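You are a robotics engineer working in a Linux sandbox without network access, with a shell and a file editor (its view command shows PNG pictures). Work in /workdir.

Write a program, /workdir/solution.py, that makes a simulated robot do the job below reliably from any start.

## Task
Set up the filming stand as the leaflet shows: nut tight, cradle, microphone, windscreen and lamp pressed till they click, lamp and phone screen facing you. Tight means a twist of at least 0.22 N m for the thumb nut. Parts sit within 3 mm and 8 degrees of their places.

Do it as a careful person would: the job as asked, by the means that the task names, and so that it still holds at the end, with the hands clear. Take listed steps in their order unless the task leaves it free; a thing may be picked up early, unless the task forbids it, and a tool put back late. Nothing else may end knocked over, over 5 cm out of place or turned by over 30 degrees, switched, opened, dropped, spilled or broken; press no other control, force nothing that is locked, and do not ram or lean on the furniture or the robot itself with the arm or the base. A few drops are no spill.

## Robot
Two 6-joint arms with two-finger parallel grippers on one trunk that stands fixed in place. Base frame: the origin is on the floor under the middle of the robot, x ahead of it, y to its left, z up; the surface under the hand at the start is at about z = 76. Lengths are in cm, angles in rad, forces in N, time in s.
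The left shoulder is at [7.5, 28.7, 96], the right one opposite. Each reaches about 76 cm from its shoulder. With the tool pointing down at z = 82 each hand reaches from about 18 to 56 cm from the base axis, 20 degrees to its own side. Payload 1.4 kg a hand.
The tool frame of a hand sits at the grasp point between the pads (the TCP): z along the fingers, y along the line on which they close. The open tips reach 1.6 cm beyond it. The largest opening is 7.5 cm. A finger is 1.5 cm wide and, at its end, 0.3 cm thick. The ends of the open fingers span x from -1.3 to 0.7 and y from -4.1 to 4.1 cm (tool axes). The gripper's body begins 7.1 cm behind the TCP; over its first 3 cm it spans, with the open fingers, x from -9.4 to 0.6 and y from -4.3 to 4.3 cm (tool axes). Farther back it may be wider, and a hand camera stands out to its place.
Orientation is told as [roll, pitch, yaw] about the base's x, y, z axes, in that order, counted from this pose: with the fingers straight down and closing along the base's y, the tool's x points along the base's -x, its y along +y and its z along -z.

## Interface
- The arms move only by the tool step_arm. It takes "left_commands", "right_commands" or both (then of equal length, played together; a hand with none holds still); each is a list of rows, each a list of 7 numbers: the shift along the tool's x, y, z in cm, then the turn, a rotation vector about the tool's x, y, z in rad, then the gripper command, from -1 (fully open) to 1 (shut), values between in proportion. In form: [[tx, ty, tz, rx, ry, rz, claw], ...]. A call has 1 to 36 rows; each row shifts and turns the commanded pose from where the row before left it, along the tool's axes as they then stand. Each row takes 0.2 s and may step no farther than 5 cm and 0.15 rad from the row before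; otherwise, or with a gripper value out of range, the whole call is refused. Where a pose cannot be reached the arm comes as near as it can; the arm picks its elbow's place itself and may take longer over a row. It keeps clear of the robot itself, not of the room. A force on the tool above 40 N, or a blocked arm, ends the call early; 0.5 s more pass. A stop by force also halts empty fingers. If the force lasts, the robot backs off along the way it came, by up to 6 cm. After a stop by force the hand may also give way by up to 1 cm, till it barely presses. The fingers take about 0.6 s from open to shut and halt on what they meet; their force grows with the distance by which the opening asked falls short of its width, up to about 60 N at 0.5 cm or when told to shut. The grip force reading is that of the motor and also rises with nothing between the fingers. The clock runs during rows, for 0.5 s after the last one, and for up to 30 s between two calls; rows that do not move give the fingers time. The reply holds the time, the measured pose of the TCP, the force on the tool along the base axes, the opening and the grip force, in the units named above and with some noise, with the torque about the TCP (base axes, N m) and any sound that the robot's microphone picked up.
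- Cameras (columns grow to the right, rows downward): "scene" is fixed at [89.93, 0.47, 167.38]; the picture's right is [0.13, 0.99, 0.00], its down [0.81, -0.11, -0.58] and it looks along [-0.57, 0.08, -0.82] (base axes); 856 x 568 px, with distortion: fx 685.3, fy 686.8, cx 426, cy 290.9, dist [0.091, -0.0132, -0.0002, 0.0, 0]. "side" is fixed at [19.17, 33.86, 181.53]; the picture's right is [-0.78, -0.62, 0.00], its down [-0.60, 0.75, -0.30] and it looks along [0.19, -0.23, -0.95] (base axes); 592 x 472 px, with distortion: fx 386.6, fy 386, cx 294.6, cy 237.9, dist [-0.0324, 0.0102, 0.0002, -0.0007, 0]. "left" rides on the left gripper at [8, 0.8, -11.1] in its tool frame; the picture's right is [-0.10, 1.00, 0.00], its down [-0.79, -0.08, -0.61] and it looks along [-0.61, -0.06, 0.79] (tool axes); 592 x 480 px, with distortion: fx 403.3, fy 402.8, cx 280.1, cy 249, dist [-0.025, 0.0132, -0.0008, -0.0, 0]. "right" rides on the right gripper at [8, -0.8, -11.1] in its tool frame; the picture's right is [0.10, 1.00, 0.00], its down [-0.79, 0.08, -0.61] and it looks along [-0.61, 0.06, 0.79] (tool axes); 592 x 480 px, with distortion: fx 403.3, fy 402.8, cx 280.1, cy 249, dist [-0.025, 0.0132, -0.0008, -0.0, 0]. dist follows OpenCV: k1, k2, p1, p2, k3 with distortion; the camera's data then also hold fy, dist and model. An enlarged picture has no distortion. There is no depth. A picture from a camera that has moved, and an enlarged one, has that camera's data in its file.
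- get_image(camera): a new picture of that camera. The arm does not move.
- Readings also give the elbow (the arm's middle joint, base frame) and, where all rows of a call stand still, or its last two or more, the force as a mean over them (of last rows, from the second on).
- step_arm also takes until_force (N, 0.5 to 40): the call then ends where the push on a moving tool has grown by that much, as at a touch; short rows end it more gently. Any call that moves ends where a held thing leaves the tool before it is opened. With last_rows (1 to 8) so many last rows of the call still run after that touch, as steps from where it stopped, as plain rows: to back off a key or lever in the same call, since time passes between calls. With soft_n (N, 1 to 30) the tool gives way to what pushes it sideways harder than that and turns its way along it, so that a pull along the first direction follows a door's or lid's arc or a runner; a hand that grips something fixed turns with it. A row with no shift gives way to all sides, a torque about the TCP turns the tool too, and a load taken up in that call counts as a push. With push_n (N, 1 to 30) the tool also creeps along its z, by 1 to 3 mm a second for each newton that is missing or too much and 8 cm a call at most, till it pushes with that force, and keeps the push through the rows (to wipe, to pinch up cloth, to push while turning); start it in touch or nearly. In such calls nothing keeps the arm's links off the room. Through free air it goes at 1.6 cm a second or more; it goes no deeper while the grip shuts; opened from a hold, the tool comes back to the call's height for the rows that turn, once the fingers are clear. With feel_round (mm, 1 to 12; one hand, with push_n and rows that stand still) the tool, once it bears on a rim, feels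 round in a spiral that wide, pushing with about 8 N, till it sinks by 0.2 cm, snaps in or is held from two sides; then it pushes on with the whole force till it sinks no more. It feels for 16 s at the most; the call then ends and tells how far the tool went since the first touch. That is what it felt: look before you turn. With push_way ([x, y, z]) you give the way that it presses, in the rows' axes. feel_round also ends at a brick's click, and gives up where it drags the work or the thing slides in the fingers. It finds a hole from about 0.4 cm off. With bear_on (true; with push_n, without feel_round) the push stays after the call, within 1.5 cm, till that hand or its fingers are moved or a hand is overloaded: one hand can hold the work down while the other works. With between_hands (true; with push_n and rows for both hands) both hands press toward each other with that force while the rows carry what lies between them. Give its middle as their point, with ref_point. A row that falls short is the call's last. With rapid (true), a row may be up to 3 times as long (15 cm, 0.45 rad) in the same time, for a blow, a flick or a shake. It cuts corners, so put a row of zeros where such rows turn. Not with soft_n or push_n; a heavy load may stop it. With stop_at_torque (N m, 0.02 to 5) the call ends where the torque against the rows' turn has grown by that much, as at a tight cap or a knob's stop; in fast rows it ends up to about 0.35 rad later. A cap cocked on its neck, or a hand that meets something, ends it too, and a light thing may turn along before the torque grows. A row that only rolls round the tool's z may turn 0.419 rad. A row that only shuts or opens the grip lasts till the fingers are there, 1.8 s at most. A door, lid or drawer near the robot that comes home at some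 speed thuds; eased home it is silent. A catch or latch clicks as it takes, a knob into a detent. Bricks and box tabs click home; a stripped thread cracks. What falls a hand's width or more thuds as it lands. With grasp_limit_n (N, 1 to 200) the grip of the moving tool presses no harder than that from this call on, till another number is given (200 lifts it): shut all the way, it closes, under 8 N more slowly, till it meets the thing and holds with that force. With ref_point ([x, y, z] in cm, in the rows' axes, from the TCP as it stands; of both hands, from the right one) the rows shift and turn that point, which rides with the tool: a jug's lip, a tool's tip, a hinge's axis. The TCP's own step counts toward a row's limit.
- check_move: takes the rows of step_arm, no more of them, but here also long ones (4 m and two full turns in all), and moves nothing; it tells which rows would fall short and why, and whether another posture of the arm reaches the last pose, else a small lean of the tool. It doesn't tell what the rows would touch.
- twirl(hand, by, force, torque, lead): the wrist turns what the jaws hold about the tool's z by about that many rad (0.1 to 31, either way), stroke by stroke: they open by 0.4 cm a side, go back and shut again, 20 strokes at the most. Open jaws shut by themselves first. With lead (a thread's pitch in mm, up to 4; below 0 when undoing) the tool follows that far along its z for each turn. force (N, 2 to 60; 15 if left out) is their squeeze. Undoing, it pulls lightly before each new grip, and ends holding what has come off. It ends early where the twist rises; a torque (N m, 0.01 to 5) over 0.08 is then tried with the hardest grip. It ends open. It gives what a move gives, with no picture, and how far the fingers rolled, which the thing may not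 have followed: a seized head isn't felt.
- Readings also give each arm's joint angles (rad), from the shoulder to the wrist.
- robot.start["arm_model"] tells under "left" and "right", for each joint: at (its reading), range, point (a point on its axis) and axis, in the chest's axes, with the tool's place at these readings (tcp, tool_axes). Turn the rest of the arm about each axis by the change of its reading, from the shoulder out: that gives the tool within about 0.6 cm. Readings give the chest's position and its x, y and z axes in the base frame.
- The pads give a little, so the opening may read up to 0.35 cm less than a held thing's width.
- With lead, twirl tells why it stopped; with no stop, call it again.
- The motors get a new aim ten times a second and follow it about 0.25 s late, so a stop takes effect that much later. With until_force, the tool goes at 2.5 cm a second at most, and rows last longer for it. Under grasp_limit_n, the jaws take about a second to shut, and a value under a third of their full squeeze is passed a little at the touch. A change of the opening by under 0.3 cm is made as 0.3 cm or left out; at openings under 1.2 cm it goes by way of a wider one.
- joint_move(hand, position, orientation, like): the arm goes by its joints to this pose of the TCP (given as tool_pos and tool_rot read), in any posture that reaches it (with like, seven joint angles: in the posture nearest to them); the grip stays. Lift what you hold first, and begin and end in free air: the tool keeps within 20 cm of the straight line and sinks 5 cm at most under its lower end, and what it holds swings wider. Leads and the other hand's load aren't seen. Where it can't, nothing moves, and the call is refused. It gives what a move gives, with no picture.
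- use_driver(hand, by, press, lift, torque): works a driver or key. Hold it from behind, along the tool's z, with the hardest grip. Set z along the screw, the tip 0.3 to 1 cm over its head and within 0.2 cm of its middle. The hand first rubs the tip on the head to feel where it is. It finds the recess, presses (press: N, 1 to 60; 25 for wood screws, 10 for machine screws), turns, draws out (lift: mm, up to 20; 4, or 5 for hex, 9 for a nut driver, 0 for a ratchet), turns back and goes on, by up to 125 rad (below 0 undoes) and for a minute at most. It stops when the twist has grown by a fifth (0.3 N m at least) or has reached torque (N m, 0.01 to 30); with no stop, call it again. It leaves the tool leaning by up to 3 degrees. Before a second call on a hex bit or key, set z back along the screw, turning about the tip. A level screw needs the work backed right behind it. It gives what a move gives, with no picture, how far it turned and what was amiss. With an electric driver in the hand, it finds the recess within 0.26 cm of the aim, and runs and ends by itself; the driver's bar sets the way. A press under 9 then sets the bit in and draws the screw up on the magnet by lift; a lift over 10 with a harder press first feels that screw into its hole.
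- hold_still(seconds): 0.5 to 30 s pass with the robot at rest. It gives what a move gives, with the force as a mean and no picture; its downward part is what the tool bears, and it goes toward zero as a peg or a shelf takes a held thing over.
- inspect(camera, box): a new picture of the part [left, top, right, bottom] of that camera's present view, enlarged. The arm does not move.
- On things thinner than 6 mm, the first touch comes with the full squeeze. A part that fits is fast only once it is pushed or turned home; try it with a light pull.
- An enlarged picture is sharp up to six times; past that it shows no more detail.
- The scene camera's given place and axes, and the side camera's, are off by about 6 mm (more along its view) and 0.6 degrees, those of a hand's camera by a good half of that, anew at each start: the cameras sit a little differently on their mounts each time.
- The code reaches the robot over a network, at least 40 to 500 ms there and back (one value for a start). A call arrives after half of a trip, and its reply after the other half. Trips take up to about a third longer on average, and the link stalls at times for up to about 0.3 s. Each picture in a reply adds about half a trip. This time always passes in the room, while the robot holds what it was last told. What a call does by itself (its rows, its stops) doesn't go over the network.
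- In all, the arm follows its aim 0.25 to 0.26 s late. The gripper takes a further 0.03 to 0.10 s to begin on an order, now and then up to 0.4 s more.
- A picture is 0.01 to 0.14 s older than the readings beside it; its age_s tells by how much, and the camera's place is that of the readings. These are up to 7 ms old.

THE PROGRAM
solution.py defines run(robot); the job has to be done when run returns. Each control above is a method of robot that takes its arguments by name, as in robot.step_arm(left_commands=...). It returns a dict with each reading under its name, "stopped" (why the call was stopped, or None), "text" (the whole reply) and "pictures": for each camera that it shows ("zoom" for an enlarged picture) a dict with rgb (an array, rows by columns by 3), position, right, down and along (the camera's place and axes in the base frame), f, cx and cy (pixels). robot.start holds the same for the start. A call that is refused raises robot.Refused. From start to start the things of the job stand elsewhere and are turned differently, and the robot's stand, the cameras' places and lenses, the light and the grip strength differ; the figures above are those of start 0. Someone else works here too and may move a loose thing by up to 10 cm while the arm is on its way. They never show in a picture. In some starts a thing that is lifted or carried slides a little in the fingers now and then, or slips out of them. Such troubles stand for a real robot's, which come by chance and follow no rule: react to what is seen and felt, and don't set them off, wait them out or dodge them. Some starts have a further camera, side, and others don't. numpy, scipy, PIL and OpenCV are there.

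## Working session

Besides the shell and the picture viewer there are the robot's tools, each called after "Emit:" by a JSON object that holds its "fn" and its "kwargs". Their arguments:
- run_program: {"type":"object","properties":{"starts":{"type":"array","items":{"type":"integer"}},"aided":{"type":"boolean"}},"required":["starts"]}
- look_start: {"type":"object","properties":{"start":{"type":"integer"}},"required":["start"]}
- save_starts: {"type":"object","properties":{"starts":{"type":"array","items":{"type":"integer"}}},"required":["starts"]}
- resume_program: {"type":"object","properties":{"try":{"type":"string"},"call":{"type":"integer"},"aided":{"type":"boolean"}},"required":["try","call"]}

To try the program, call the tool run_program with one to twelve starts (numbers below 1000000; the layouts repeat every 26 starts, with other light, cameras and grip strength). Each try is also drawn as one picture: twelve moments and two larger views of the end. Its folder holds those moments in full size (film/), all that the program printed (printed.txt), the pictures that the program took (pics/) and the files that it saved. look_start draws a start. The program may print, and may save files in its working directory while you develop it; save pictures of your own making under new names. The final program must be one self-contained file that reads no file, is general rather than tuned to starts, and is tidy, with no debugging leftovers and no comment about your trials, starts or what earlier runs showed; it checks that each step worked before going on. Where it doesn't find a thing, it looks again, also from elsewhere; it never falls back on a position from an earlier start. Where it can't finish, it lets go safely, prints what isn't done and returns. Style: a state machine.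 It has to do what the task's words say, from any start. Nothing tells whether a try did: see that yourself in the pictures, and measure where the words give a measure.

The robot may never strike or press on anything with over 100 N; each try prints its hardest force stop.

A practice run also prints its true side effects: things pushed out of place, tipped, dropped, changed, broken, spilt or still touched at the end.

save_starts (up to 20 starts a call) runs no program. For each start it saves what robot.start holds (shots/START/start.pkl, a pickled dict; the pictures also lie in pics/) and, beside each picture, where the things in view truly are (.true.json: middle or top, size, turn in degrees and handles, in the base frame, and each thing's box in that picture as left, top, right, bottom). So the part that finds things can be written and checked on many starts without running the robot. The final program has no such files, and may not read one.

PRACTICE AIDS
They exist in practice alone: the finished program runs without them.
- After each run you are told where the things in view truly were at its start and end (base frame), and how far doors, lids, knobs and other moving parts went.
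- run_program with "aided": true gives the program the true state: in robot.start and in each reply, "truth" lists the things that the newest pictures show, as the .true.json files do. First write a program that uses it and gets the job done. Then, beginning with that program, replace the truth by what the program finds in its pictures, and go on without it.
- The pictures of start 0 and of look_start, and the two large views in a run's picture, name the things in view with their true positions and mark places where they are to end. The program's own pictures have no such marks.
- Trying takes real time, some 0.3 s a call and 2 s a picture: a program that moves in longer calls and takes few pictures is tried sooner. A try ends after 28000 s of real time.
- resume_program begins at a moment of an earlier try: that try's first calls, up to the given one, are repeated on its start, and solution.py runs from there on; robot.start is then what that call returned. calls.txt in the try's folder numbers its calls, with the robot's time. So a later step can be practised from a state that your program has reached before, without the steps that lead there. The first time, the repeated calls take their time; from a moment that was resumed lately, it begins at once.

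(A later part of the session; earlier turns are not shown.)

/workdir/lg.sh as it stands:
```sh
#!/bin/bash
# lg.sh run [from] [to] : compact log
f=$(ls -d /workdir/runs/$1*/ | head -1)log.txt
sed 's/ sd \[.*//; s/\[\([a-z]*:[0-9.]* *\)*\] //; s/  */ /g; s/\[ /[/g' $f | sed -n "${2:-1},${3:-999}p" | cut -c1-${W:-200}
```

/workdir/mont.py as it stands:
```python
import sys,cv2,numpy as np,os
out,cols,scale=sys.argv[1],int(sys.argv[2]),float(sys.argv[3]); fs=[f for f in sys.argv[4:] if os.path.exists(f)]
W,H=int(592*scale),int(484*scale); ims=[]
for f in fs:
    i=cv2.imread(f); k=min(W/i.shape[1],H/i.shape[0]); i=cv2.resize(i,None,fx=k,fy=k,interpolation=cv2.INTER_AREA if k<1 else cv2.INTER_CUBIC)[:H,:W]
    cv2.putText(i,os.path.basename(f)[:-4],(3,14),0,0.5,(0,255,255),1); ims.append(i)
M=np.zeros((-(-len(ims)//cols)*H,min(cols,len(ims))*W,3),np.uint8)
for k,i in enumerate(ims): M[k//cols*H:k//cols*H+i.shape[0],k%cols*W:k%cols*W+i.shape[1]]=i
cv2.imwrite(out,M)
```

Emit:
{"fn": "run_program", "kwargs": {"starts": [0,2,3,4,5,6,7,8,10,11]}}

```text
start 0: the program ran to its end; ended at 1380 s after 715 calls; force stops 0; side effects: none; picture: runs/029_start0/film.png
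truly, at the start (base frame, cm): shutter remote middle [50.0, -29.2, 77.5], turned 6.0 degrees; cross bar middle [30.0, 9.0, 78.4], turned -90.0 degrees; pink phone middle [49.5, -22.0, 84.2], turned 0.0 degrees; thumb nut middle [55.0, -9.8, 77.6], turned 160.0 degrees; phone cradle middle [46.8, -7.5, 77.7], turned 170.0 degrees; microphone middle [42.3, 27.5, 77.9], turned 114.0 degrees; foam windscreen middle [32.3, 38.5, 78.9], turned -63.0 degrees; small ring lamp middle [49.0, 40.0, 87.6], turned -90.0 degrees; filming stand work board middle [42.0, 10.0, 78.0], turned -90.0 degrees; filming stand foot middle [47.0, 10.0, 82.6], turned -90.0 degrees
truly, at the end (base frame, cm): shutter remote middle [44.3, 9.9, 78.9], turned -90.0 degrees; cross bar middle [49.9, 8.0, 83.4], turned -88.0 degrees; pink phone middle [50.3, -3.5, 91.8], turned -89.0 degrees; thumb nut middle [49.8, 9.9, 84.6], turned -179.0 degrees; phone cradle middle [50.4, -3.5, 85.0], turned 91.0 degrees; microphone middle [49.4, 20.4, 86.6], turned -103.0 degrees; foam windscreen middle [49.4, 20.4, 90.0], turned 18.0 degrees; small ring lamp middle [49.8, 9.9, 95.7], turned -90.0 degrees; dragon t-shirt middle [40.4, -65.4, 80.1], its own corners (two of the hem, then the upper outer ends) [[26.9, -61.0, 76.2], [40.5, -63.6, 76.1], [31.9, -73.0, 76.3], [33.5, -57.6, 76.1]], the middle of its top edge [54.4, -66.3, 76.9], 13% lying open; filming stand work board middle [42.0, 10.0, 78.0], turned -90.0 degrees; filming stand foot middle [47.0, 9.9, 82.6], turned -90.0 degrees
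cradle: it lies the other way round
cradle: the right arm has no free way
windscreen: the fingers missed it
windscreen: it does not show where it was
windscreen: it does not show where it was
lamp: it does not go into its place
lamp: it does not go into its place
lamp: it does not go into its place
The stand is set up.

start 2: the program ran to its end; ended at 1139 s after 690 calls; force stops 0; side effects: none; picture: runs/029_start2/film.png
truly, at the start (base frame, cm): shutter remote middle [33.5, -25.1, 77.5], turned 113.0 degrees; cross bar middle [30.0, 9.0, 78.4], turned -90.0 degrees; pink phone middle [49.5, -22.0, 84.2], turned 0.0 degrees; thumb nut middle [53.9, -7.9, 77.6], turned -17.0 degrees; phone cradle middle [42.7, -31.6, 77.7], turned -106.0 degrees; microphone middle [35.1, 33.4, 77.9], turned -85.0 degrees; foam windscreen middle [39.2, 42.0, 78.9], turned -86.0 degrees; small ring lamp middle [49.0, 40.0, 87.6], turned -90.0 degrees; filming stand work board middle [42.0, 10.0, 78.0], turned -90.0 degrees; filming stand foot middle [47.0, 10.0, 82.6], turned -90.0 degrees; leaflet middle [72.0, 10.0, 89.3], turned -90.0 degrees
truly, at the end (base frame, cm): shutter remote middle [44.3, 10.0, 78.9], turned -90.0 degrees; cross bar middle [49.8, 7.9, 83.4], turned -89.0 degrees; pink phone middle [50.1, -3.6, 91.8], turned -90.0 degrees; thumb nut middle [49.8, 9.9, 84.6], turned -40.0 degrees; phone cradle middle [50.1, -3.6, 85.0], turned 90.0 degrees; microphone middle [49.6, 20.4, 86.6], turned 109.0 degrees; foam windscreen middle [49.6, 20.4, 90.0], turned -65.0 degrees; small ring lamp middle [49.8, 9.9, 95.7], turned -90.0 degrees; dragon t-shirt middle [40.4, -65.4, 80.1], its own corners (two of the hem, then the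 upper outer ends) [[26.9, -61.0, 76.2], [40.5, -63.6, 76.1], [31.9, -73.0, 76.3], [33.5, -57.6, 76.1]], the middle of its top edge [54.4, -66.3, 76.9], 13% lying open; filming stand work board middle [42.0, 10.0, 78.0], turned -90.0 degrees; filming stand foot middle [47.0, 9.9, 82.6], turned -90.0 degrees
nut: stopped in row 15 (left hand): the held thing left the tool; the commanded pose is now the measured one
nut: stopped in row 24 (left hand): the held thing left the tool; the commanded pose is now the measured one
cradle: it lies the other way round
lamp: it does not go into its place
lamp: it does not go into its place
lamp: it did not click
The stand is set up.

start 3: the program ran to its end; ended at 926 s after 515 calls; force stops 0; side effects: none; picture: runs/029_start3/film.png
truly, at the start (base frame, cm): shutter remote middle [33.2, -37.8, 77.5], turned 22.0 degrees; cross bar middle [30.0, -1.0, 78.4], turned -90.0 degrees; pink phone middle [49.5, -32.0, 84.2], turned 0.0 degrees; thumb nut middle [57.0, -9.1, 77.6], turned -57.0 degrees; phone cradle middle [42.3, -41.0, 77.7], turned 93.0 degrees; microphone middle [45.3, 19.4, 77.9], turned 104.0 degrees; foam windscreen middle [31.2, 29.3, 78.9], turned -19.0 degrees; small ring lamp middle [49.0, 30.0, 87.6], turned -90.0 degrees; filming stand work board middle [42.0, 0.0, 78.0], turned -90.0 degrees; filming stand foot middle [47.0, 0.0, 82.6], turned -90.0 degrees
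truly, at the end (base frame, cm): shutter remote middle [44.2, 0.0, 78.9], turned -91.0 degrees; cross bar middle [49.8, -2.1, 83.4], turned -92.0 degrees; pink phone middle [49.5, -32.0, 84.2], turned 0.0 degrees; thumb nut middle [49.8, 0.0, 84.6], turned -8.0 degrees; phone cradle middle [49.3, -13.5, 85.1], turned 87.0 degrees; microphone middle [50.2, 10.4, 86.5], turned -98.0 degrees; foam windscreen middle [56.4, 8.0, 78.9], turned 104.0 degrees; small ring lamp middle [49.0, 30.0, 87.6], turned -90.0 degrees
nut: stopped in row 7 (right hand): the held thing left the tool; the commanded pose is now the measured one
windscreen: it does not show where it was
windscreen: it does not show where it was
windscreen: it does not show where it was
windscreen: it does not show where it was
windscreen: it does not show where it was
windscreen: it does not show where it was
windscreen: it does not show where it was
windscreen: it does not show where it was
windscreen: it does not show where it was
windscreen: it does not show where it was
Not done: windscreen, phone, lamp

start 4: the program ran to its end; ended at 1108 s after 619 calls; force stops 0; side effects: none; picture: runs/029_start4/film.png
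truly, at the start (base frame, cm): shutter remote middle [45.5, -23.2, 77.5], turned -74.0 degrees; cross bar middle [35.0, 9.0, 78.4], turned -90.0 degrees; pink phone middle [54.5, -22.0, 84.2], turned 0.0 degrees; thumb nut middle [34.9, -16.1, 77.6], turned -174.0 degrees; phone cradle middle [53.9, -15.4, 77.7], turned 62.0 degrees; microphone middle [42.2, 32.5, 77.9], turned 3.0 degrees; foam windscreen middle [38.6, 39.5, 78.9], turned 104.0 degrees; small ring lamp middle [54.0, 40.0, 87.6], turned -90.0 degrees; filming stand work board middle [47.0, 10.0, 78.0], turned -90.0 degrees; filming stand foot middle [52.0, 10.0, 82.6], turned -90.0 degrees
truly, at the end (base frame, cm): shutter remote middle [50.8, 9.7, 78.9], turned -92.0 degrees; cross bar middle [56.4, 7.6, 83.4], turned -89.0 degrees; pink phone middle [56.7, -3.8, 91.9], turned -88.0 degrees; thumb nut middle [56.3, 9.6, 84.6], turned -151.0 degrees; phone cradle middle [56.7, -3.9, 85.1], turned 92.0 degrees; microphone middle [56.1, 20.1, 86.6], turned -175.0 degrees; foam windscreen middle [56.1, 20.1, 90.0], turned 13.0 degrees; small ring lamp middle [56.8, 39.7, 87.6], turned -92.0 degrees; dragon t-shirt middle [45.4, -65.4, 80.1], its own corners (two of the hem, then the upper outer ends) [[31.9, -61.0, 76.2], [45.5, -63.6, 76.1], [36.9, -73.0, 76.3], [38.5, -57.6, 76.1]], the middle of its top edge [59.4, -66.3, 76.9], 13% lying open
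windscreen: it does not show where it was
phone: it does not go into its place
phone: it does not go into its place
lamp: stopped in row 16 (left hand): the held thing left the tool; the commanded pose is now the measured one
lamp: it is not in sight
lamp: it is not in sight
lamp: it is not in sight
lamp: it is not in sight
lamp: it is not in sight
lamp: it is not in sight
lamp: it is not in sight
lamp: it is not in sight
lamp: it is not in sight
Not done: lamp

start 5: the program ran to its end; ended at 804 s after 394 calls; force stops 1, the hardest at 40 N; side effects: none; picture: runs/029_start5/film.png
truly, at the start (base frame, cm): shutter remote middle [45.3, -23.3, 77.5], turned 42.0 degrees; cross bar middle [25.0, 14.0, 78.4], turned -90.0 degrees; pink phone middle [44.5, -17.0, 84.2], turned 0.0 degrees; thumb nut middle [22.9, -19.4, 77.6], turned -106.0 degrees; phone cradle middle [39.8, -9.1, 77.7], turned 60.0 degrees; microphone middle [37.5, 31.6, 77.9], turned 27.0 degrees; foam windscreen middle [33.1, 40.3, 78.9], turned 150.0 degrees; small ring lamp middle [44.0, 45.0, 87.6], turned -90.0 degrees; filming stand work board middle [37.0, 15.0, 78.0], turned -90.0 degrees; filming stand foot middle [42.0, 15.0, 82.6], turned -90.0 degrees; leaflet middle [67.0, 15.0, 89.3], turned -90.0 degrees
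truly, at the end (base frame, cm): shutter remote middle [39.2, 15.0, 78.9], turned -90.0 degrees; cross bar middle [44.7, 13.0, 83.4], turned -94.0 degrees; pink phone middle [44.5, -17.0, 84.2], turned 0.0 degrees; thumb nut middle [44.8, 15.0, 84.6], turned -26.0 degrees; phone cradle middle [43.8, 1.5, 85.1], turned 86.0 degrees; microphone middle [45.6, 25.4, 86.7], turned -143.0 degrees; foam windscreen middle [45.6, 25.4, 90.1], turned 178.0 degrees; small ring lamp middle [44.0, 45.0, 87.6], turned -90.0 degrees; dragon t-shirt middle [35.4, -60.4, 80.1], its own corners (two of the hem, then the upper outer ends) [[21.9, -56.0, 76.2], [35.5, -58.6, 76.1], [26.9, -68.0, 76.3], [28.5, -52.6, 76.1]], the middle of its top edge [49.4, -61.3, 76.9], 13% lying open; filming stand work board middle [37.0, 15.0, 78.0], turned -90.0 degrees; filming stand foot middle [42.0, 15.0, 82.6], turned -90.0 degrees
windscreen: it does not show where it was
windscreen: it does not show where it was
windscreen: it does not show where it was
windscreen: it does not show where it was
windscreen: it does not show where it was
windscreen: it does not show where it was
windscreen: it does not show where it was
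windscreen: it does not show where it was
windscreen: it does not show where it was
windscreen: it does not show where it was
windscreen: stopped in row 1 (left hand): the force on the tool passed its limit at 40 N (the readings are from after the stop); the commanded pose is now the measured one
Not done: windscreen, phone, lamp

start 6: the program ran to its end; ended at 1814 s after 917 calls; force stops 0; side effects: none; picture: runs/029_start6/film.png
truly, at the start (base frame, cm): shutter remote middle [31.2, -36.6, 77.5], turned -76.0 degrees; cross bar middle [30.0, -6.0, 78.4], turned -90.0 degrees; pink phone middle [49.5, -37.0, 84.2], turned 0.0 degrees; thumb nut middle [29.8, -25.1, 77.6], turned 100.0 degrees; phone cradle middle [53.0, -23.5, 77.7], turned 84.0 degrees; microphone middle [43.9, 11.9, 77.9], turned 79.0 degrees; foam windscreen middle [27.7, 21.7, 78.9], turned -177.0 degrees; small ring lamp middle [49.0, 25.0, 87.6], turned -90.0 degrees; filming stand work board middle [42.0, -5.0, 78.0], turned -90.0 degrees; filming stand foot middle [47.0, -5.0, 82.6], turned -90.0 degrees
truly, at the end (base frame, cm): shutter remote middle [41.5, -17.2, 78.9], turned -86.0 degrees; cross bar middle [47.1, -18.8, 83.4], turned -88.0 degrees; pink phone middle [47.4, -30.3, 91.8], turned -83.0 degrees; thumb nut middle [47.0, -16.8, 84.6], turned 55.0 degrees; phone cradle middle [47.4, -30.3, 85.0], turned 97.0 degrees; microphone middle [46.7, -6.3, 86.6], turned -165.0 degrees; foam windscreen middle [46.7, -6.3, 90.0], turned -99.0 degrees; small ring lamp middle [44.1, 13.1, 87.6], turned -86.0 degrees; filming stand work board middle [39.3, -17.3, 78.0], turned -86.0 degrees; filming stand foot middle [44.3, -17.0, 82.6],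 turned -86.0 degrees
cradle: the right arm has no free way
phone: the fingers missed it
phone: it does not go into its place
phone: it does not go into its place
phone: it does not go into its place
phone: it does not go into its place
phone: it does not go into its place
phone: it does not go into its place
phone: it does not go into its place
lamp: stopped in row 18 (right hand): the held thing left the tool; the commanded pose is now the measured one
lamp: it is not in sight
lamp: it is not in sight
lamp: it is not in sight
lamp: it is not in sight
lamp: it is not in sight
lamp: it is not in sight
lamp: it is not in sight
lamp: it is not in sight
lamp: it is not in sight
Not done: lamp

start 7: the program ran to its end; ended at 956 s after 536 calls; force stops 0; side effects: none; picture: runs/029_start7/film.png
truly, at the start (base frame, cm): shutter remote middle [44.6, -29.0, 77.5], turned -147.0 degrees; cross bar middle [35.0, 4.0, 78.4], turned -90.0 degrees; pink phone middle [54.5, -27.0, 84.2], turned 0.0 degrees; thumb nut middle [37.6, -16.4, 77.6], turned 39.0 degrees; phone cradle middle [47.0, -18.3, 77.7], turned -99.0 degrees; microphone middle [39.3, 26.2, 77.9], turned -80.0 degrees; foam windscreen middle [40.4, 31.9, 78.9], turned -109.0 degrees; small ring lamp middle [54.0, 35.0, 87.6], turned -90.0 degrees; filming stand work board middle [47.0, 5.0, 78.0], turned -90.0 degrees; filming stand foot middle [52.0, 5.0, 82.6], turned -90.0 degrees
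truly, at the end (base frame, cm): shutter remote middle [50.5, 5.1, 78.9], turned -91.0 degrees; cross bar middle [56.1, 3.0, 83.4], turned -89.0 degrees; pink phone middle [56.3, -8.6, 91.8], turned -91.0 degrees; thumb nut middle [56.1, 4.9, 84.6], turned 61.0 degrees; phone cradle middle [56.3, -8.5, 85.0], turned 89.0 degrees; microphone middle [55.9, 15.5, 86.5], turned 151.0 degrees; foam windscreen middle [55.9, 15.5, 90.0], turned -180.0 degrees; small ring lamp middle [56.2, 34.9, 87.6], turned -92.0 degrees
windscreen: it does not show where it was
lamp: stopped in row 14 (left hand): the held thing left the tool; the commanded pose is now the measured one
lamp: it is not in sight
lamp: it is not in sight
lamp: it is not in sight
lamp: it is not in sight
lamp: it is not in sight
lamp: it is not in sight
lamp: it is not in sight
lamp: it is not in sight
lamp: it is not in sight
Not done: lamp

start 8: the program ran to its end; ended at 850 s after 451 calls; force stops 0; side effects: none; picture: runs/029_start8/film.png
truly, at the start (base frame, cm): shutter remote middle [34.1, -20.3, 77.5], turned 178.0 degrees; cross bar middle [30.0, 14.0, 78.4], turned -90.0 degrees; pink phone middle [49.5, -17.0, 84.2], turned 0.0 degrees; thumb nut middle [57.5, -7.2, 77.6], turned 165.0 degrees; phone cradle middle [38.7, -12.3, 77.7], turned -173.0 degrees; microphone middle [43.5, 36.9, 77.9], turned -97.0 degrees; foam windscreen middle [27.7, 45.4, 78.9], turned -96.0 degrees; small ring lamp middle [49.0, 45.0, 87.6], turned -90.0 degrees; filming stand work board middle [42.0, 15.0, 78.0], turned -90.0 degrees; filming stand foot middle [47.0, 15.0, 82.6], turned -90.0 degrees; leaflet middle [72.0, 15.0, 89.3], turned -90.0 degrees
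truly, at the end (base frame, cm): shutter remote middle [41.4, 22.3, 78.9], turned -96.0 degrees; cross bar middle [46.7, 19.6, 83.4], turned -97.0 degrees; pink phone middle [44.0, -9.7, 85.0], turned -7.0 degrees; thumb nut middle [46.9, 21.6, 84.6], turned 154.0 degrees; phone cradle middle [45.3, 8.2, 85.1], turned -99.0 degrees; microphone middle [48.3, 32.0, 86.6], turned 142.0 degrees; foam windscreen middle [48.3, 32.0, 90.0], turned 139.0 degrees; small ring lamp middle [49.5, 51.5, 87.6], turned -96.0 degrees; filming stand work board middle [39.2, 22.5, 78.0], turned -96.0 degrees; filming stand foot middle [44.1, 21.9, 82.6], turned -96.0 degrees; dragon t-shirt middle [40.5, -60.4, 80.1], its own corners (two of the hem, then the upper outer ends) [[26.9, -56.0, 76.2], [40.5, -58.6, 76.1], [31.9, -68.0, 76.3], [33.5, -52.6, 76.1]], the middle of its top edge [54.4, -61.3, 76.9], 13% lying open
microphone: it does not show where it was
windscreen: it does not show where it was
phone: stopped in row 19 (left hand): the held thing left the tool; the commanded pose is now the measured one
phone: it is not in sight
phone: it is not in sight
phone: it is not in sight
phone: it is not in sight
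phone: it is not in sight
phone: it is not in sight
phone: it is not in sight
phone: it is not in sight
phone: it is not in sight
Not done: phone, lamp

start 10: the program ran to its end; ended at 639 s after 334 calls; force stops 0; side effects: none; picture: runs/029_start10/film.png
truly, at the start (base frame, cm): shutter remote middle [50.3, -37.6, 77.5], turned -171.0 degrees; cross bar middle [40.0, -1.0, 78.4], turned -90.0 degrees; pink phone middle [59.5, -32.0, 84.2], turned 0.0 degrees; thumb nut middle [40.6, -22.4, 77.6], turned -38.0 degrees; phone cradle middle [53.7, -24.9, 77.7], turned 103.0 degrees; microphone middle [42.1, 19.6, 77.9], turned -175.0 degrees; foam windscreen middle [45.4, 32.3, 78.9], turned 119.0 degrees; small ring lamp middle [59.0, 30.0, 87.6], turned -90.0 degrees; filming stand work board middle [52.0, 0.0, 78.0], turned -90.0 degrees; filming stand foot middle [57.0, 0.0, 82.6], turned -90.0 degrees
truly, at the end (base frame, cm): shutter remote middle [55.0, -7.8, 78.9], turned -25.0 degrees; cross bar middle [59.1, -3.3, 83.4], turned -20.0 degrees; pink phone middle [59.5, -32.0, 84.2], turned 0.0 degrees; thumb nut middle [57.3, -2.6, 84.7], turned 62.0 degrees; phone cradle middle [53.7, -24.9, 77.7], turned 103.0 degrees; microphone middle [42.1, 19.1, 78.0], turned -86.0 degrees; foam windscreen middle [45.4, 32.3, 78.9], turned 119.0 degrees; small ring lamp middle [59.0, 30.0, 87.6], turned -90.0 degrees
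nut: stopped in row 3 (left hand): the held thing left the tool; the commanded pose is now the measured one
nut: it is not on its thread
nut: stopped in row 5 (right hand): the held thing left the tool; the commanded pose is now the measured one
nut: it is not in sight
nut: it is not in sight
nut: it is not in sight
nut: it is not in sight
nut: it is not in sight
nut: it is not in sight
nut: it is not in sight
Not done: nut, cradle, microphone, windscreen, phone, lamp

start 11: the program ran to its end; ended at 975 s after 552 calls; force stops 0; side effects: none; picture: runs/029_start11/film.png
truly, at the start (base frame, cm): shutter remote middle [41.2, -30.4, 77.5], turned 116.0 degrees; cross bar middle [40.0, 4.0, 78.4], turned -90.0 degrees; pink phone middle [59.5, -27.0, 84.2], turned 0.0 degrees; thumb nut middle [42.9, -13.7, 77.6], turned -57.0 degrees; phone cradle middle [35.1, -16.1, 77.7], turned 103.0 degrees; microphone middle [50.5, 28.9, 77.9], turned -86.0 degrees; foam windscreen middle [37.7, 33.6, 78.9], turned 109.0 degrees; small ring lamp middle [59.0, 35.0, 87.6], turned -90.0 degrees; filming stand work board middle [52.0, 5.0, 78.0], turned -90.0 degrees; filming stand foot middle [57.0, 5.0, 82.6], turned -90.0 degrees
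truly, at the end (base frame, cm): shutter remote middle [54.1, 5.0, 78.9], turned -90.0 degrees; cross bar middle [59.7, 3.0, 83.4], turned -93.0 degrees; pink phone middle [59.5, -27.0, 84.2], turned 0.0 degrees; thumb nut middle [59.8, 5.0, 84.6], turned -52.0 degrees; phone cradle middle [59.1, -8.5, 85.1], turned 86.0 degrees; microphone middle [60.3, 15.5, 86.6], turned 153.0 degrees; foam windscreen middle [60.3, 15.5, 90.0], turned 40.0 degrees; small ring lamp middle [59.0, 35.0, 87.6], turned -90.0 degrees
cradle: stopped in row 8 (left hand): the held thing left the tool; the commanded pose is now the measured one
cradle: it lies the other way round
cradle: stopped in row 10 (left hand): the held thing left the tool; the commanded pose is now the measured one
cradle: it lies the other way round
cradle: it lies the other way round
cradle: it does not show where it was
windscreen: it does not show where it was
windscreen: it does not show where it was
windscreen: it does not show where it was
windscreen: it does not show where it was
windscreen: it does not show where it was
windscreen: it does not show where it was
windscreen: it does not show where it was
windscreen: it does not show where it was
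windscreen: it does not show where it was
windscreen: it does not show where it was
Not done: windscreen, phone, lamp
```

```bash
cd /workdir && ls runs | tail -12 && W=190 ./lg.sh 029_start4 | grep -n "== .* lamp" | head -3; W=190 ./lg.sh 029_start4 | awk '/== .* lamp plan/{f=1} f' | head -30; echo; W=190 ./lg.sh 029_start7 | awk '/== .* lamp plan/{f=1} f' | head -24
```

```text
027_start7
028_start5
029_start0
029_start10
029_start11
029_start2
029_start3
029_start4
029_start5
029_start6
029_start7
029_start8
397:== 563 lamp plan clock 1036 real 1756 cpu 99 mem 326
399:== 563 lamp pick clock 1036 real 1757 cpu 100 mem 326
408:== 580 lamp plan clock 1066 real 1792 cpu 103 mem 326
== 563 lamp plan clock 1036 real 1756 cpu 99 mem 326
 route L2.5[-1.2 -3.5 17.1] [53.1 35.3 94.8] h-19 l80 > [53.1 5.3 102.9] h-19 l80 cost 4.2
== 563 lamp pick clock 1036 real 1757 cpu 100 mem 326
 568 see lamp 0.44 togrip [-9.9 -12.5 -57.4]mm [-0.8 0.5 -0.4]
 570 settle True in 2 err [1.6 0.4 1. ] 0.4deg margin 0.55
 571 see lamp 0.74 togrip [-1.9 0.3 -27.8]mm [-0. -0.4 0.1]
 572 settle True in 1 err [-0.5 -1.4 -0.6] 0.5deg margin 0.60
 573 see lamp 0.63 togrip [2.1 1. -0.1]mm [-0.2 0.4 -0.5]
 576 settle False in 3 err [0.2 -1.2 -1. ] 0.8deg margin 0.60
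 577 grip left 0.0 50 -> 2.3 54.3
 580 see lamp 0.40 inhand 
== 580 lamp plan clock 1066 real 1792 cpu 103 mem 326
 route L2.5[-1.6 -3.9 16.8] [52.9 34.9 94.9] h-20 l76 > [52.7 4.9 102.6] h-16 l76 cost 3.7
== 580 lamp seat clock 1066 real 1792 cpu 103 mem 326
 >> 581 stopped in row 16 (left hand): the held thing left the tool; the commanded pose is now the measured one
 !! SETBACK stopped in row 16 (left hand): the held thing left the tool; the commanded pose is now the measured one
== 581 lamp recover clock 1072 real 1803 cpu 103 mem 326
 582 grip left 0.0 50 -> 0.0 38.3
== 582 lamp plan clock 1073 real 1805 cpu 103 mem 326
== 582 lamp search clock 1073 real 1805 cpu 103 mem 326
 find [0.43 0.66 0.14 0.29] lam 0.12 [54. 8.8]
 !! SETBACK it is not in sight
== 587 lamp recover clock 1078 real 1818 cpu 106 mem 326
== 587 lamp plan clock 1078 real 1818 cpu 106 mem 326
== 587 lamp search clock 1078 real 1818 cpu 106 mem 326
 find [0.43 0.68 0.14 0.29] lam 0.14 [54.4 8.7]
 !! SETBACK it is not in sight
== 591 lamp recover clock 1078 real 1824 cpu 108 mem 326
== 591 lamp plan clock 1078 real 1824 cpu 108 mem 326
== 591 lamp search clock 1078 real 1824 cpu 108 mem 326

== 481 lamp plan clock 889 real 1472 cpu 101 mem 327
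 route L2.5[-1.2 -3.5 17.1] [54. 31.1 94.7] h-18 l80 > [54.7 1.2 102.7] h-17 l80 cost 4.0
== 481 lamp pick clock 889 real 1473 cpu 102 mem 327
 486 see lamp 0.59 togrip [-7.8 -11.2 -61.8]mm [-1.4 1.1 -0.5]
 488 settle True in 2 err [-0.5 0.2 -0.4] 0.2deg margin 0.67
 489 see lamp 0.76 togrip [0.6 0.7 -29.2]mm [0.1 -0. 0. ]
 491 settle False in 2 err [-1.4 -0.2 -3.2] 0.6deg margin 0.69
 492 see lamp 0.68 togrip [1.9 2.8 -1.3]mm [0.1 0.4 -0.5]
 493 settle True in 1 err [0.3 0.5 -0.2] 0.6deg margin 0.70
 494 grip left 0.0 50 -> 2.34 49.9
 497 see lamp 0.50 inhand 
== 497 lamp plan clock 917 real 1503 cpu 105 mem 327
 route L2.5[-1.6 -3.7 17. ] [53.6 30.9 94.8] h-19 l75 > [54.3 1. 102.6] h-15 l76 cost 3.7
== 497 lamp seat clock 917 real 1503 cpu 105 mem 327
 >> 498 stopped in row 14 (left hand): the held thing left the tool; the commanded pose is now the measured one
 !! SETBACK stopped in row 14 (left hand): the held thing left the tool; the commanded pose is now the measured one
== 498 lamp recover clock 922 real 1514 cpu 105 mem 327
 499 grip left 0.0 50 -> 0.0 38.8
== 499 lamp plan clock 923 real 1516 cpu 105 mem 327
== 499 lamp search clock 923 real 1516 cpu 105 mem 327
 find [0.61 0.58 0.14 0.33] lam 0.10 [62.8 25.1]
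 !! SETBACK it is not in sight
== 504 lamp recover clock 928 real 1527 cpu 108 mem 327
== 504 lamp plan clock 928 real 1527 cpu 108 mem 327
```

View /workdir/runs/029_start8/film.png

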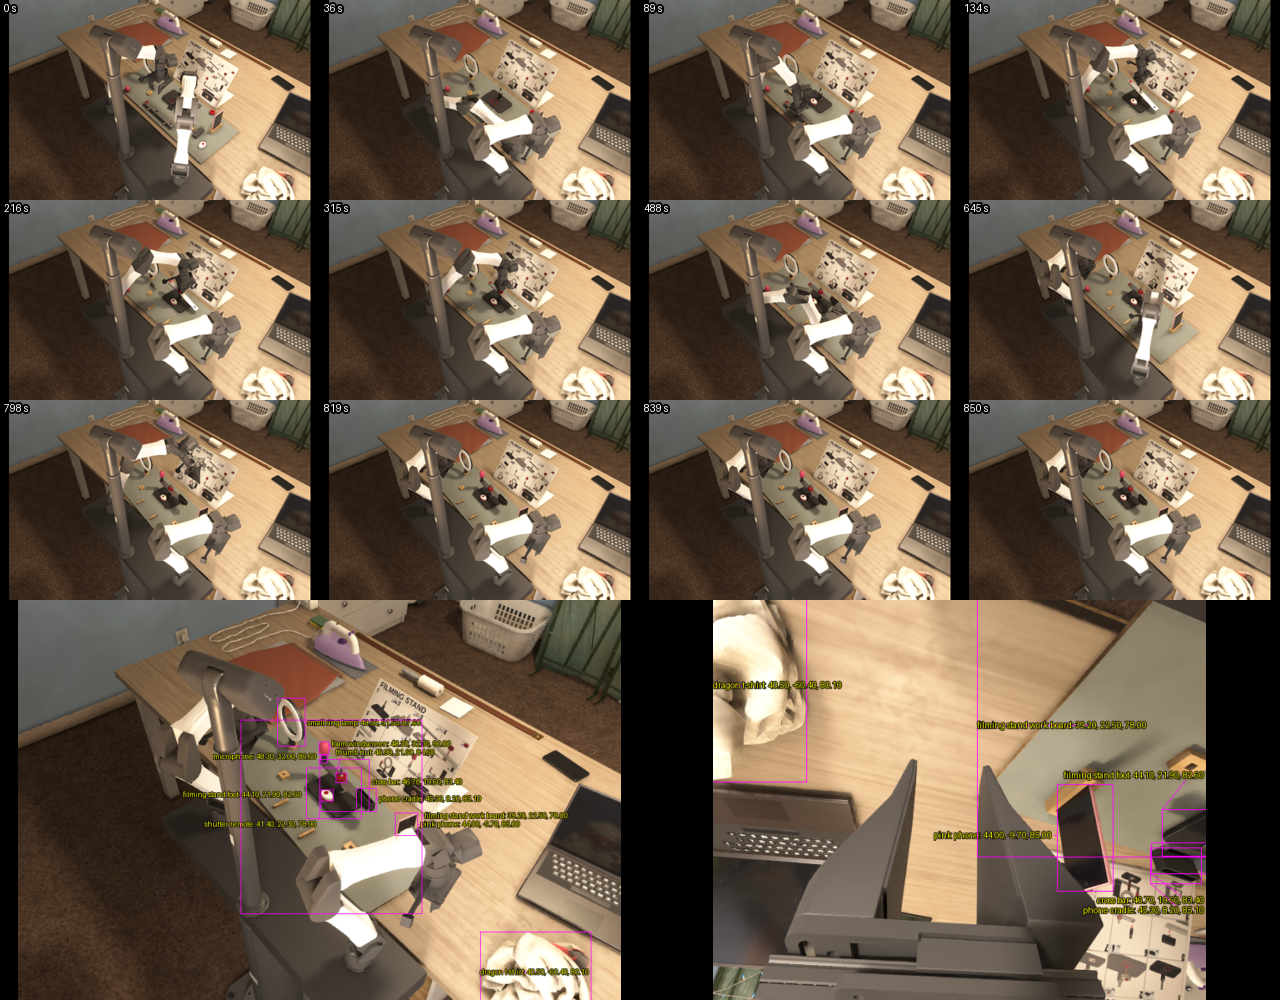

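```bash
cd /workdir && for s in 0 2 6; do echo "--- $s"; W=170 ./lg.sh 029_start$s 1 2000| awk '/== .* lamp plan/{f=1} f' | grep -v "settle\|push rows" | head -34; done; echo; W=170 ./lg.sh 029_start8 | awk '/== .* phone plan/{f=1} f' | head -18; tail -n 3 runs/029_start4/calls.txt | cut -c1-300; sed -n '578,579p' runs/029_start4/calls.txt | cut -c1-400
```

```text
--- 0
== 461 lamp plan clock 949 real 1469 cpu 100 mem 321
 route L2.5[-1.2 -3.5 17.1] [49. 36.3 94.6] h-18 l80 > [49.8 6.3 102.7] h-18 l80 cost 4.3
== 461 lamp pick clock 949 real 1470 cpu 102 mem 321
 466 see lamp 0.57 togrip [-8.5 -13. -60.7]mm [-0.5 0.4 -0.3]
 468 see lamp 0.74 togrip [-1.3 0.6 -29.6]mm [0.1 -0.4 0.1]
 470 see lamp 0.62 togrip [0.3 -0.9 -0.7]mm [0.4 -0.2 0.2]
 471 grip left 0.0 50 -> 2.24 46.1
 474 see lamp 0.54 inhand 
== 474 lamp plan clock 976 real 1503 cpu 104 mem 321
 route L2.5[-1.8 -3.4 17.1] [48.8 36. 96.6] h-18 l78 > [49.2 6.5 102.7] h-17 l81 cost 3.9
== 474 lamp seat clock 976 real 1503 cpu 105 mem 321
 477 see lamp 0.44 inhand [-3.8 -3.4 -1.4]mm [-0.6 2. -3.8] toseat [-12. 2.8 37.3]mm [0.5 4.5 -4. ]
 483 see lamp 0.48 inhand [-1. 5.1 0.1]mm [2.5 0.5 0. ] toseat [-10.5 14.5 12. ]mm [4.4 2.7 0.3]
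 489 see lamp 0.48 inhand [-4.8 3. 0.4]mm [0.9 1.4 0.5] toseat [-13. 13.3 -1. ]mm [2.9 3.2 1. ]
 495 see lamp 0.49 inhand [-9.2 2.6 0.3]mm [0.9 2.8 1.4] toseat [-13.3 13.9 -6.4]mm [2.7 4. 2.7]
 509 see lamp 0.46 inhand [-1.6 -6.1 -1.6]mm [-1.7 0.9 -1.2] toseat [1.5 -27.4 22.1]mm [-4.4 -1.3 -3.2]
 515 see lamp 0.48 inhand [0.3 -0.1 0.1]mm [-0. -0. 0.] toseat [5.1 -8.7 36.1]mm [-1.4 -2.2 -0.7]
 524 see lamp 0.47 inhand [6.8 1.3 0.6]mm [0.6 -1.8 -1.2] toseat [8.1 -2.1 21.9]mm [0.1 -2.3 -1.4]
 530 see lamp 0.47 inhand [0.6 0.1 0.1]mm [0.1 -0.2 0.1] toseat [1.2 -1.4 22.4]mm [0.1 -0.2 -0.3]
 539 see lamp 0.46 inhand [-0.1 -0.5 0.1]mm [-0.2 0.2 -0.1] toseat [1.4 -8.2 24.9]mm [-2.1 -0. -0.2]
 !! SETBACK it does not go into its place
== 539 lamp recover clock 1093 real 1741 cpu 120 mem 321
 540 grip left 0.0 50 -> 2.16 41.5
== 541 lamp plan clock 1099 real 1746 cpu 120 mem 321
 route L2.5[-2. -3. 17.3] [49.2 6.6 107. ] h-13 l88 > [48.9 6.8 102.9] h-13 l87 cost 5.5
== 541 lamp seat clock 1099 real 1746 cpu 121 mem 321
 544 see lamp 0.48 inhand [0.5 -0.5 0.1]mm [-0.2 -0. 0.2] toseat [1.2 -5.5 54.7]mm [-0.8 -0.8 -0.4]
 550 see lamp 0.49 inhand [0.1 0. -0. ]mm [0. -0. 0.] toseat [-4.6 -6. 23.1]mm [0.3 0.1 -2.1]
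 559 see lamp 0.47 inhand [0.5 -0. 0.1]mm [-0. -0.1 -0.1] toseat [0.6 -5.6 22. ]mm [-1.9 -0. 0.1]
 565 see lamp 0.47 inhand [0.4 0. -0. ]mm [0. -0.1 0.1] toseat [2.1 0.2 24.3]mm [0.6 -0.4 0. ]
 574 see lamp 0.47 inhand [0. -0.3 0. ]mm [-0.1 0. -0.1] toseat [-0.9 -7.7 22.1]mm [-1.8 0.2 -0.3]
 580 see lamp 0.48 inhand [0.2 0.1 0. ]mm [0.1 -0. 0. ] toseat [-1.3 -5.6 23.6]mm [-1.1 0.4 -0.5]
 589 see lamp 0.48 inhand [0.4 -0.3 -0. ]mm [-0.2 -0.2 0. ] toseat [0.6 -2.7 21.7]mm [-0.3 -0.5 -0.1]
 595 see lamp 0.48 inhand [-0.1 0.3 -0. ]mm [0.1 0.1 -0. ] toseat [-1.2 -4.7 25.1]mm [-1.3 -0.5 0.4]
--- 2
== 471 lamp plan clock 833 real 1302 cpu 92 mem 325
 route L2.5[-1.2 -3.5 17.1] [48.2 36.3 94.9] h-18 l80 > [48.7 6.3 102.9] h-18 l80 cost 4.2
== 471 lamp pick clock 833 real 1304 cpu 94 mem 325
 476 see lamp 0.63 togrip [-6.2 -16. -59.2]mm [0.2 1.1 0.5]
 478 see lamp 0.72 togrip [-0.7 -0.7 -29.1]mm [0.3 -0.1 -0.1]
 480 see lamp 0.64 togrip [-0.3 -0.1 -0.2]mm [0.3 -0.1 0.2]
 481 grip left 0.0 50 -> 2.25 47.1
 484 see lamp 0.61 inhand 
== 484 lamp plan clock 858 real 1334 cpu 96 mem 325
 route L2.5[-1.7 -3.7 17. ] [48. 36.2 96.5] h-18 l77 > [48.2 6.2 102.8] h-15 l78 cost 3.8
== 484 lamp seat clock 858 real 1334 cpu 96 mem 325
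 488 see lamp 0.60 inhand [-2.3 2.1 -0. ]mm [1.1 0.8 -0. ] toseat [-11.8 5.9 39.9]mm [2.4 2.9 -0.3]
 494 see lamp 0.62 inhand [-2.8 5.1 -0.1]mm [2.7 1. 0. ] toseat [-14.2 9.8 10.4]mm [4. 3.4 -0.6]
 500 see lamp 0.61 inhand [-11.2 -1.2 -0.5]mm [-0.3 3.8 -0.7] toseat [-16. -1.9 3.8]mm [-0.2 4.7 -1.4]
 506 see lamp 0.60 inhand [-10.8 -0.8 -0.5]mm [-0.2 3.7 -1.5] toseat [-16.3 -4.4 0.5]mm [-0.3 4.8 -2.2]
 512 see lamp 0.59 inhand [-11.6 1.1 -0.5]mm [0.6 4.2 -3.1] toseat [-16.4 -3.2 1.1]mm [0.7 5.3 -3.9]
 518 see lamp 0.58 inhand [-15.7 3.5 1. ]mm [1.2 6.5 -5.5] toseat [-16.5 1.1 4.2]mm [0.9 6.6 -5.6]
 524 see lamp 0.61 inhand [-18.3 6.3 2.7]mm [1.8 7.9 -5.9] toseat [-16.1 5. 9.1]mm [1.3 7.1 -5.8]
 530 see lamp 0.61 inhand [21.1 0.3 2.5]mm [1.2 -2.6 -13. ] toseat [14.8 11.5 -6.4]mm [3.9 1.9 -12.2]
 536 see lamp 0.61 inhand [9.5 -0.5 1.3]mm [-0.6 -3.6 0.8] toseat [2.1 20.3 -7.6]mm [6. 1.2 1.5]
 !! SETBACK it does not go into its place
== 536 lamp recover clock 918 real 1486 cpu 112 mem 325
 537 grip left 0.0 50 -> 2.15 41.4
== 538 lamp plan clock 923 real 1496 cpu 112 mem 325
 route L2.5[-2.2 -4. 16.7] [48.1 5.8 103.3] h13 l100 > [29.7 -2.1 114.1] h-32 l80 ^ R2.0[-0. -7.3 11.3] [27.7 -3.8 107.9] h55 l70 > [49.8 2.5 97.1] h90 l60 cost 14.1
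== 538 lamp hand_over clock 923 real 1498 cpu 114 mem 409
 543 see lamp 0.50 inhand [1.2 -1.9 -0.2]mm [-0.5 -0.5 -0. ]
 546 see lamp 0.74 inhand [-0.1 -0.1 0. ]mm [0. 0.1 -0.4]
 548 see lamp 0.68 inhand [0.4 -1.2 -0.2]mm [-0.3 0.1 -0.9]
 550 grip right 0.0 50 -> 2.18 48.4
 554 see lamp 0.48 inhand [111.3 -61.3 162.3]mm [-10.9 -75.3 -53.1]
== 554 lamp plan clock 951 real 1545 cpu 118 mem 409
 route R2.0[-0.1 -7.4 11.3] [26.4 -4.7 108.1] h54 l65 > [49.7 2.4 97.1] h89 l61 cost 5.3
== 554 lamp seat clock 951 real 1545 cpu 118 mem 409
--- 6
== 863 lamp plan clock 1725 real 3121 cpu 195 mem 323
 route R2.5[-0.6 -1. 18.1] [48.9 23.5 95.8] h30 l90 > [49.6 -6.4 103.8] h30 l90 cost 4.0
== 863 lamp pick clock 1725 real 3122 cpu 196 mem 323
 867 see lamp 0.58 togrip [1.8 -33.6 -62.2]mm [1.9 0.2 1.5]
 870 see lamp 0.65 togrip [-1.4 4. -38.7]mm [-0.9 -0.3 -0.5]
 872 see lamp 0.70 togrip [1.5 0.8 -1.6]mm [-0.1 0.1 -0.2]
 875 grip right 0.0 50 -> 2.23 44.4
 878 see lamp 0.57 inhand 
== 878 lamp plan clock 1751 real 3154 cpu 199 mem 323
 route R2.5[-0.7 -1. 18. ] [49.2 23.9 95.8] h32 l88 > [49.5 -6.3 103.7] h30 l90 cost 3.5
== 878 lamp seat clock 1751 real 3154 cpu 199 mem 323
 >> 879 stopped in row 18 (right hand): the held thing left the tool; the commanded pose is now the measured one
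 !! SETBACK stopped in row 18 (right hand): the held thing left the tool; the commanded pose is now the measured one
== 879 lamp recover clock 1758 real 3167 cpu 200 mem 323
 880 grip right 0.0 50 -> 0.0 42.5
== 880 lamp plan clock 1759 real 3170 cpu 200 mem 323
== 880 lamp search clock 1759 real 3170 cpu 200 mem 323
 find [0.12 0.1 0.09 0.11] lam 0.11 [50.1 -5.5]
 !! SETBACK it is not in sight
== 885 lamp recover clock 1766 real 3186 cpu 204 mem 323
== 885 lamp plan clock 1766 real 3186 cpu 204 mem 323
== 885 lamp search clock 1766 real 3186 cpu 204 mem 323
 find [0.11 0.11 0.09 0.11] lam 0.13 [49.6 -5.8]
 !! SETBACK it is not in sight
== 889 lamp recover clock 1766 real 3197 cpu 208 mem 323
== 889 lamp plan clock 1766 real 3197 cpu 208 mem 323
== 889 lamp search clock 1766 real 3197 cpu 208 mem 323
 find [0.13 0.17 0.09 0.11] lam 0.14 [49.6 -5.9]
 !! SETBACK it is not in sight
== 893 lamp recover clock 1766 real 3207 cpu 212 mem 323
== 893 lamp plan clock 1766 real 3207 cpu 212 mem 323
== 893 lamp search clock 1766 real 3207 cpu 212 mem 323
 find [0.11 0.18 0.09 0.11] lam 0.13 [49.5 -5.9]
 !! SETBACK it is not in sight

== 395 phone plan clock 764 real 1169 cpu 89 mem 317
 route L0.8[-0. 0.3 12.1] [48.6 -17.3 88.5] h1 l69 > [49.2 1.3 96. ] h-93 l69 cost 2.5
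== 395 phone pick clock 764 real 1170 cpu 90 mem 317
 399 see phone 0.53 togrip [-11.4 4.8 -91.4]mm [-3.1 1.8 0.2]
 401 settle False in 2 err [0.7 2.1 -2.2] 0.7deg margin 0.39
 402 see phone 0.69 togrip [1.6 2.2 -61.7]mm [0.8 0.4 0.8]
 404 settle False in 2 err [0.4 0.7 -2.5] 0.4deg margin 0.45
 405 see phone 0.74 togrip [2.5 1.2 1.3]mm [-1.6 0.5 -0.6]
 408 settle False in 3 err [0.7 -1.1 0.6] 0.9deg margin 0.47
 409 grip left 0.0 40 -> 0.79 45.1
 412 see phone 0.64 inhand 
== 412 phone plan clock 791 real 1203 cpu 92 mem 317
 route L0.8[-0.1 0.2 12.1] [48.8 -17.4 89.4] h-2 l68 > [49.1 1.2 96. ] h-94 l68 cost 1.9
== 412 phone seat clock 791 real 1203 cpu 92 mem 317
 >> 413 stopped in row 19 (left hand): the held thing left the tool; the commanded pose is now the measured one
 !! SETBACK stopped in row 19 (left hand): the held thing left the tool; the commanded pose is now the measured one
== 413 phone recover clock 798 real 1217 cpu 92 mem 317
 414 grip left 0.0 40 -> 0.0 17.1
617 1106.3 s get_image
618 1106.7 s get_image
619 1107.6 s get_image
578 1065.9 s step_arm
579 1066.1 s get_image
```

```bash
cd /workdir && python3 mont.py v/m.png 3 0.7 runs/029_start4/ov/0573_*.jpg runs/029_start4/ov/0580_*.jpg runs/029_start7/ov/0492_*.jpg runs/029_start7/ov/0497_*.jpg
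```

```text
(no output)
```

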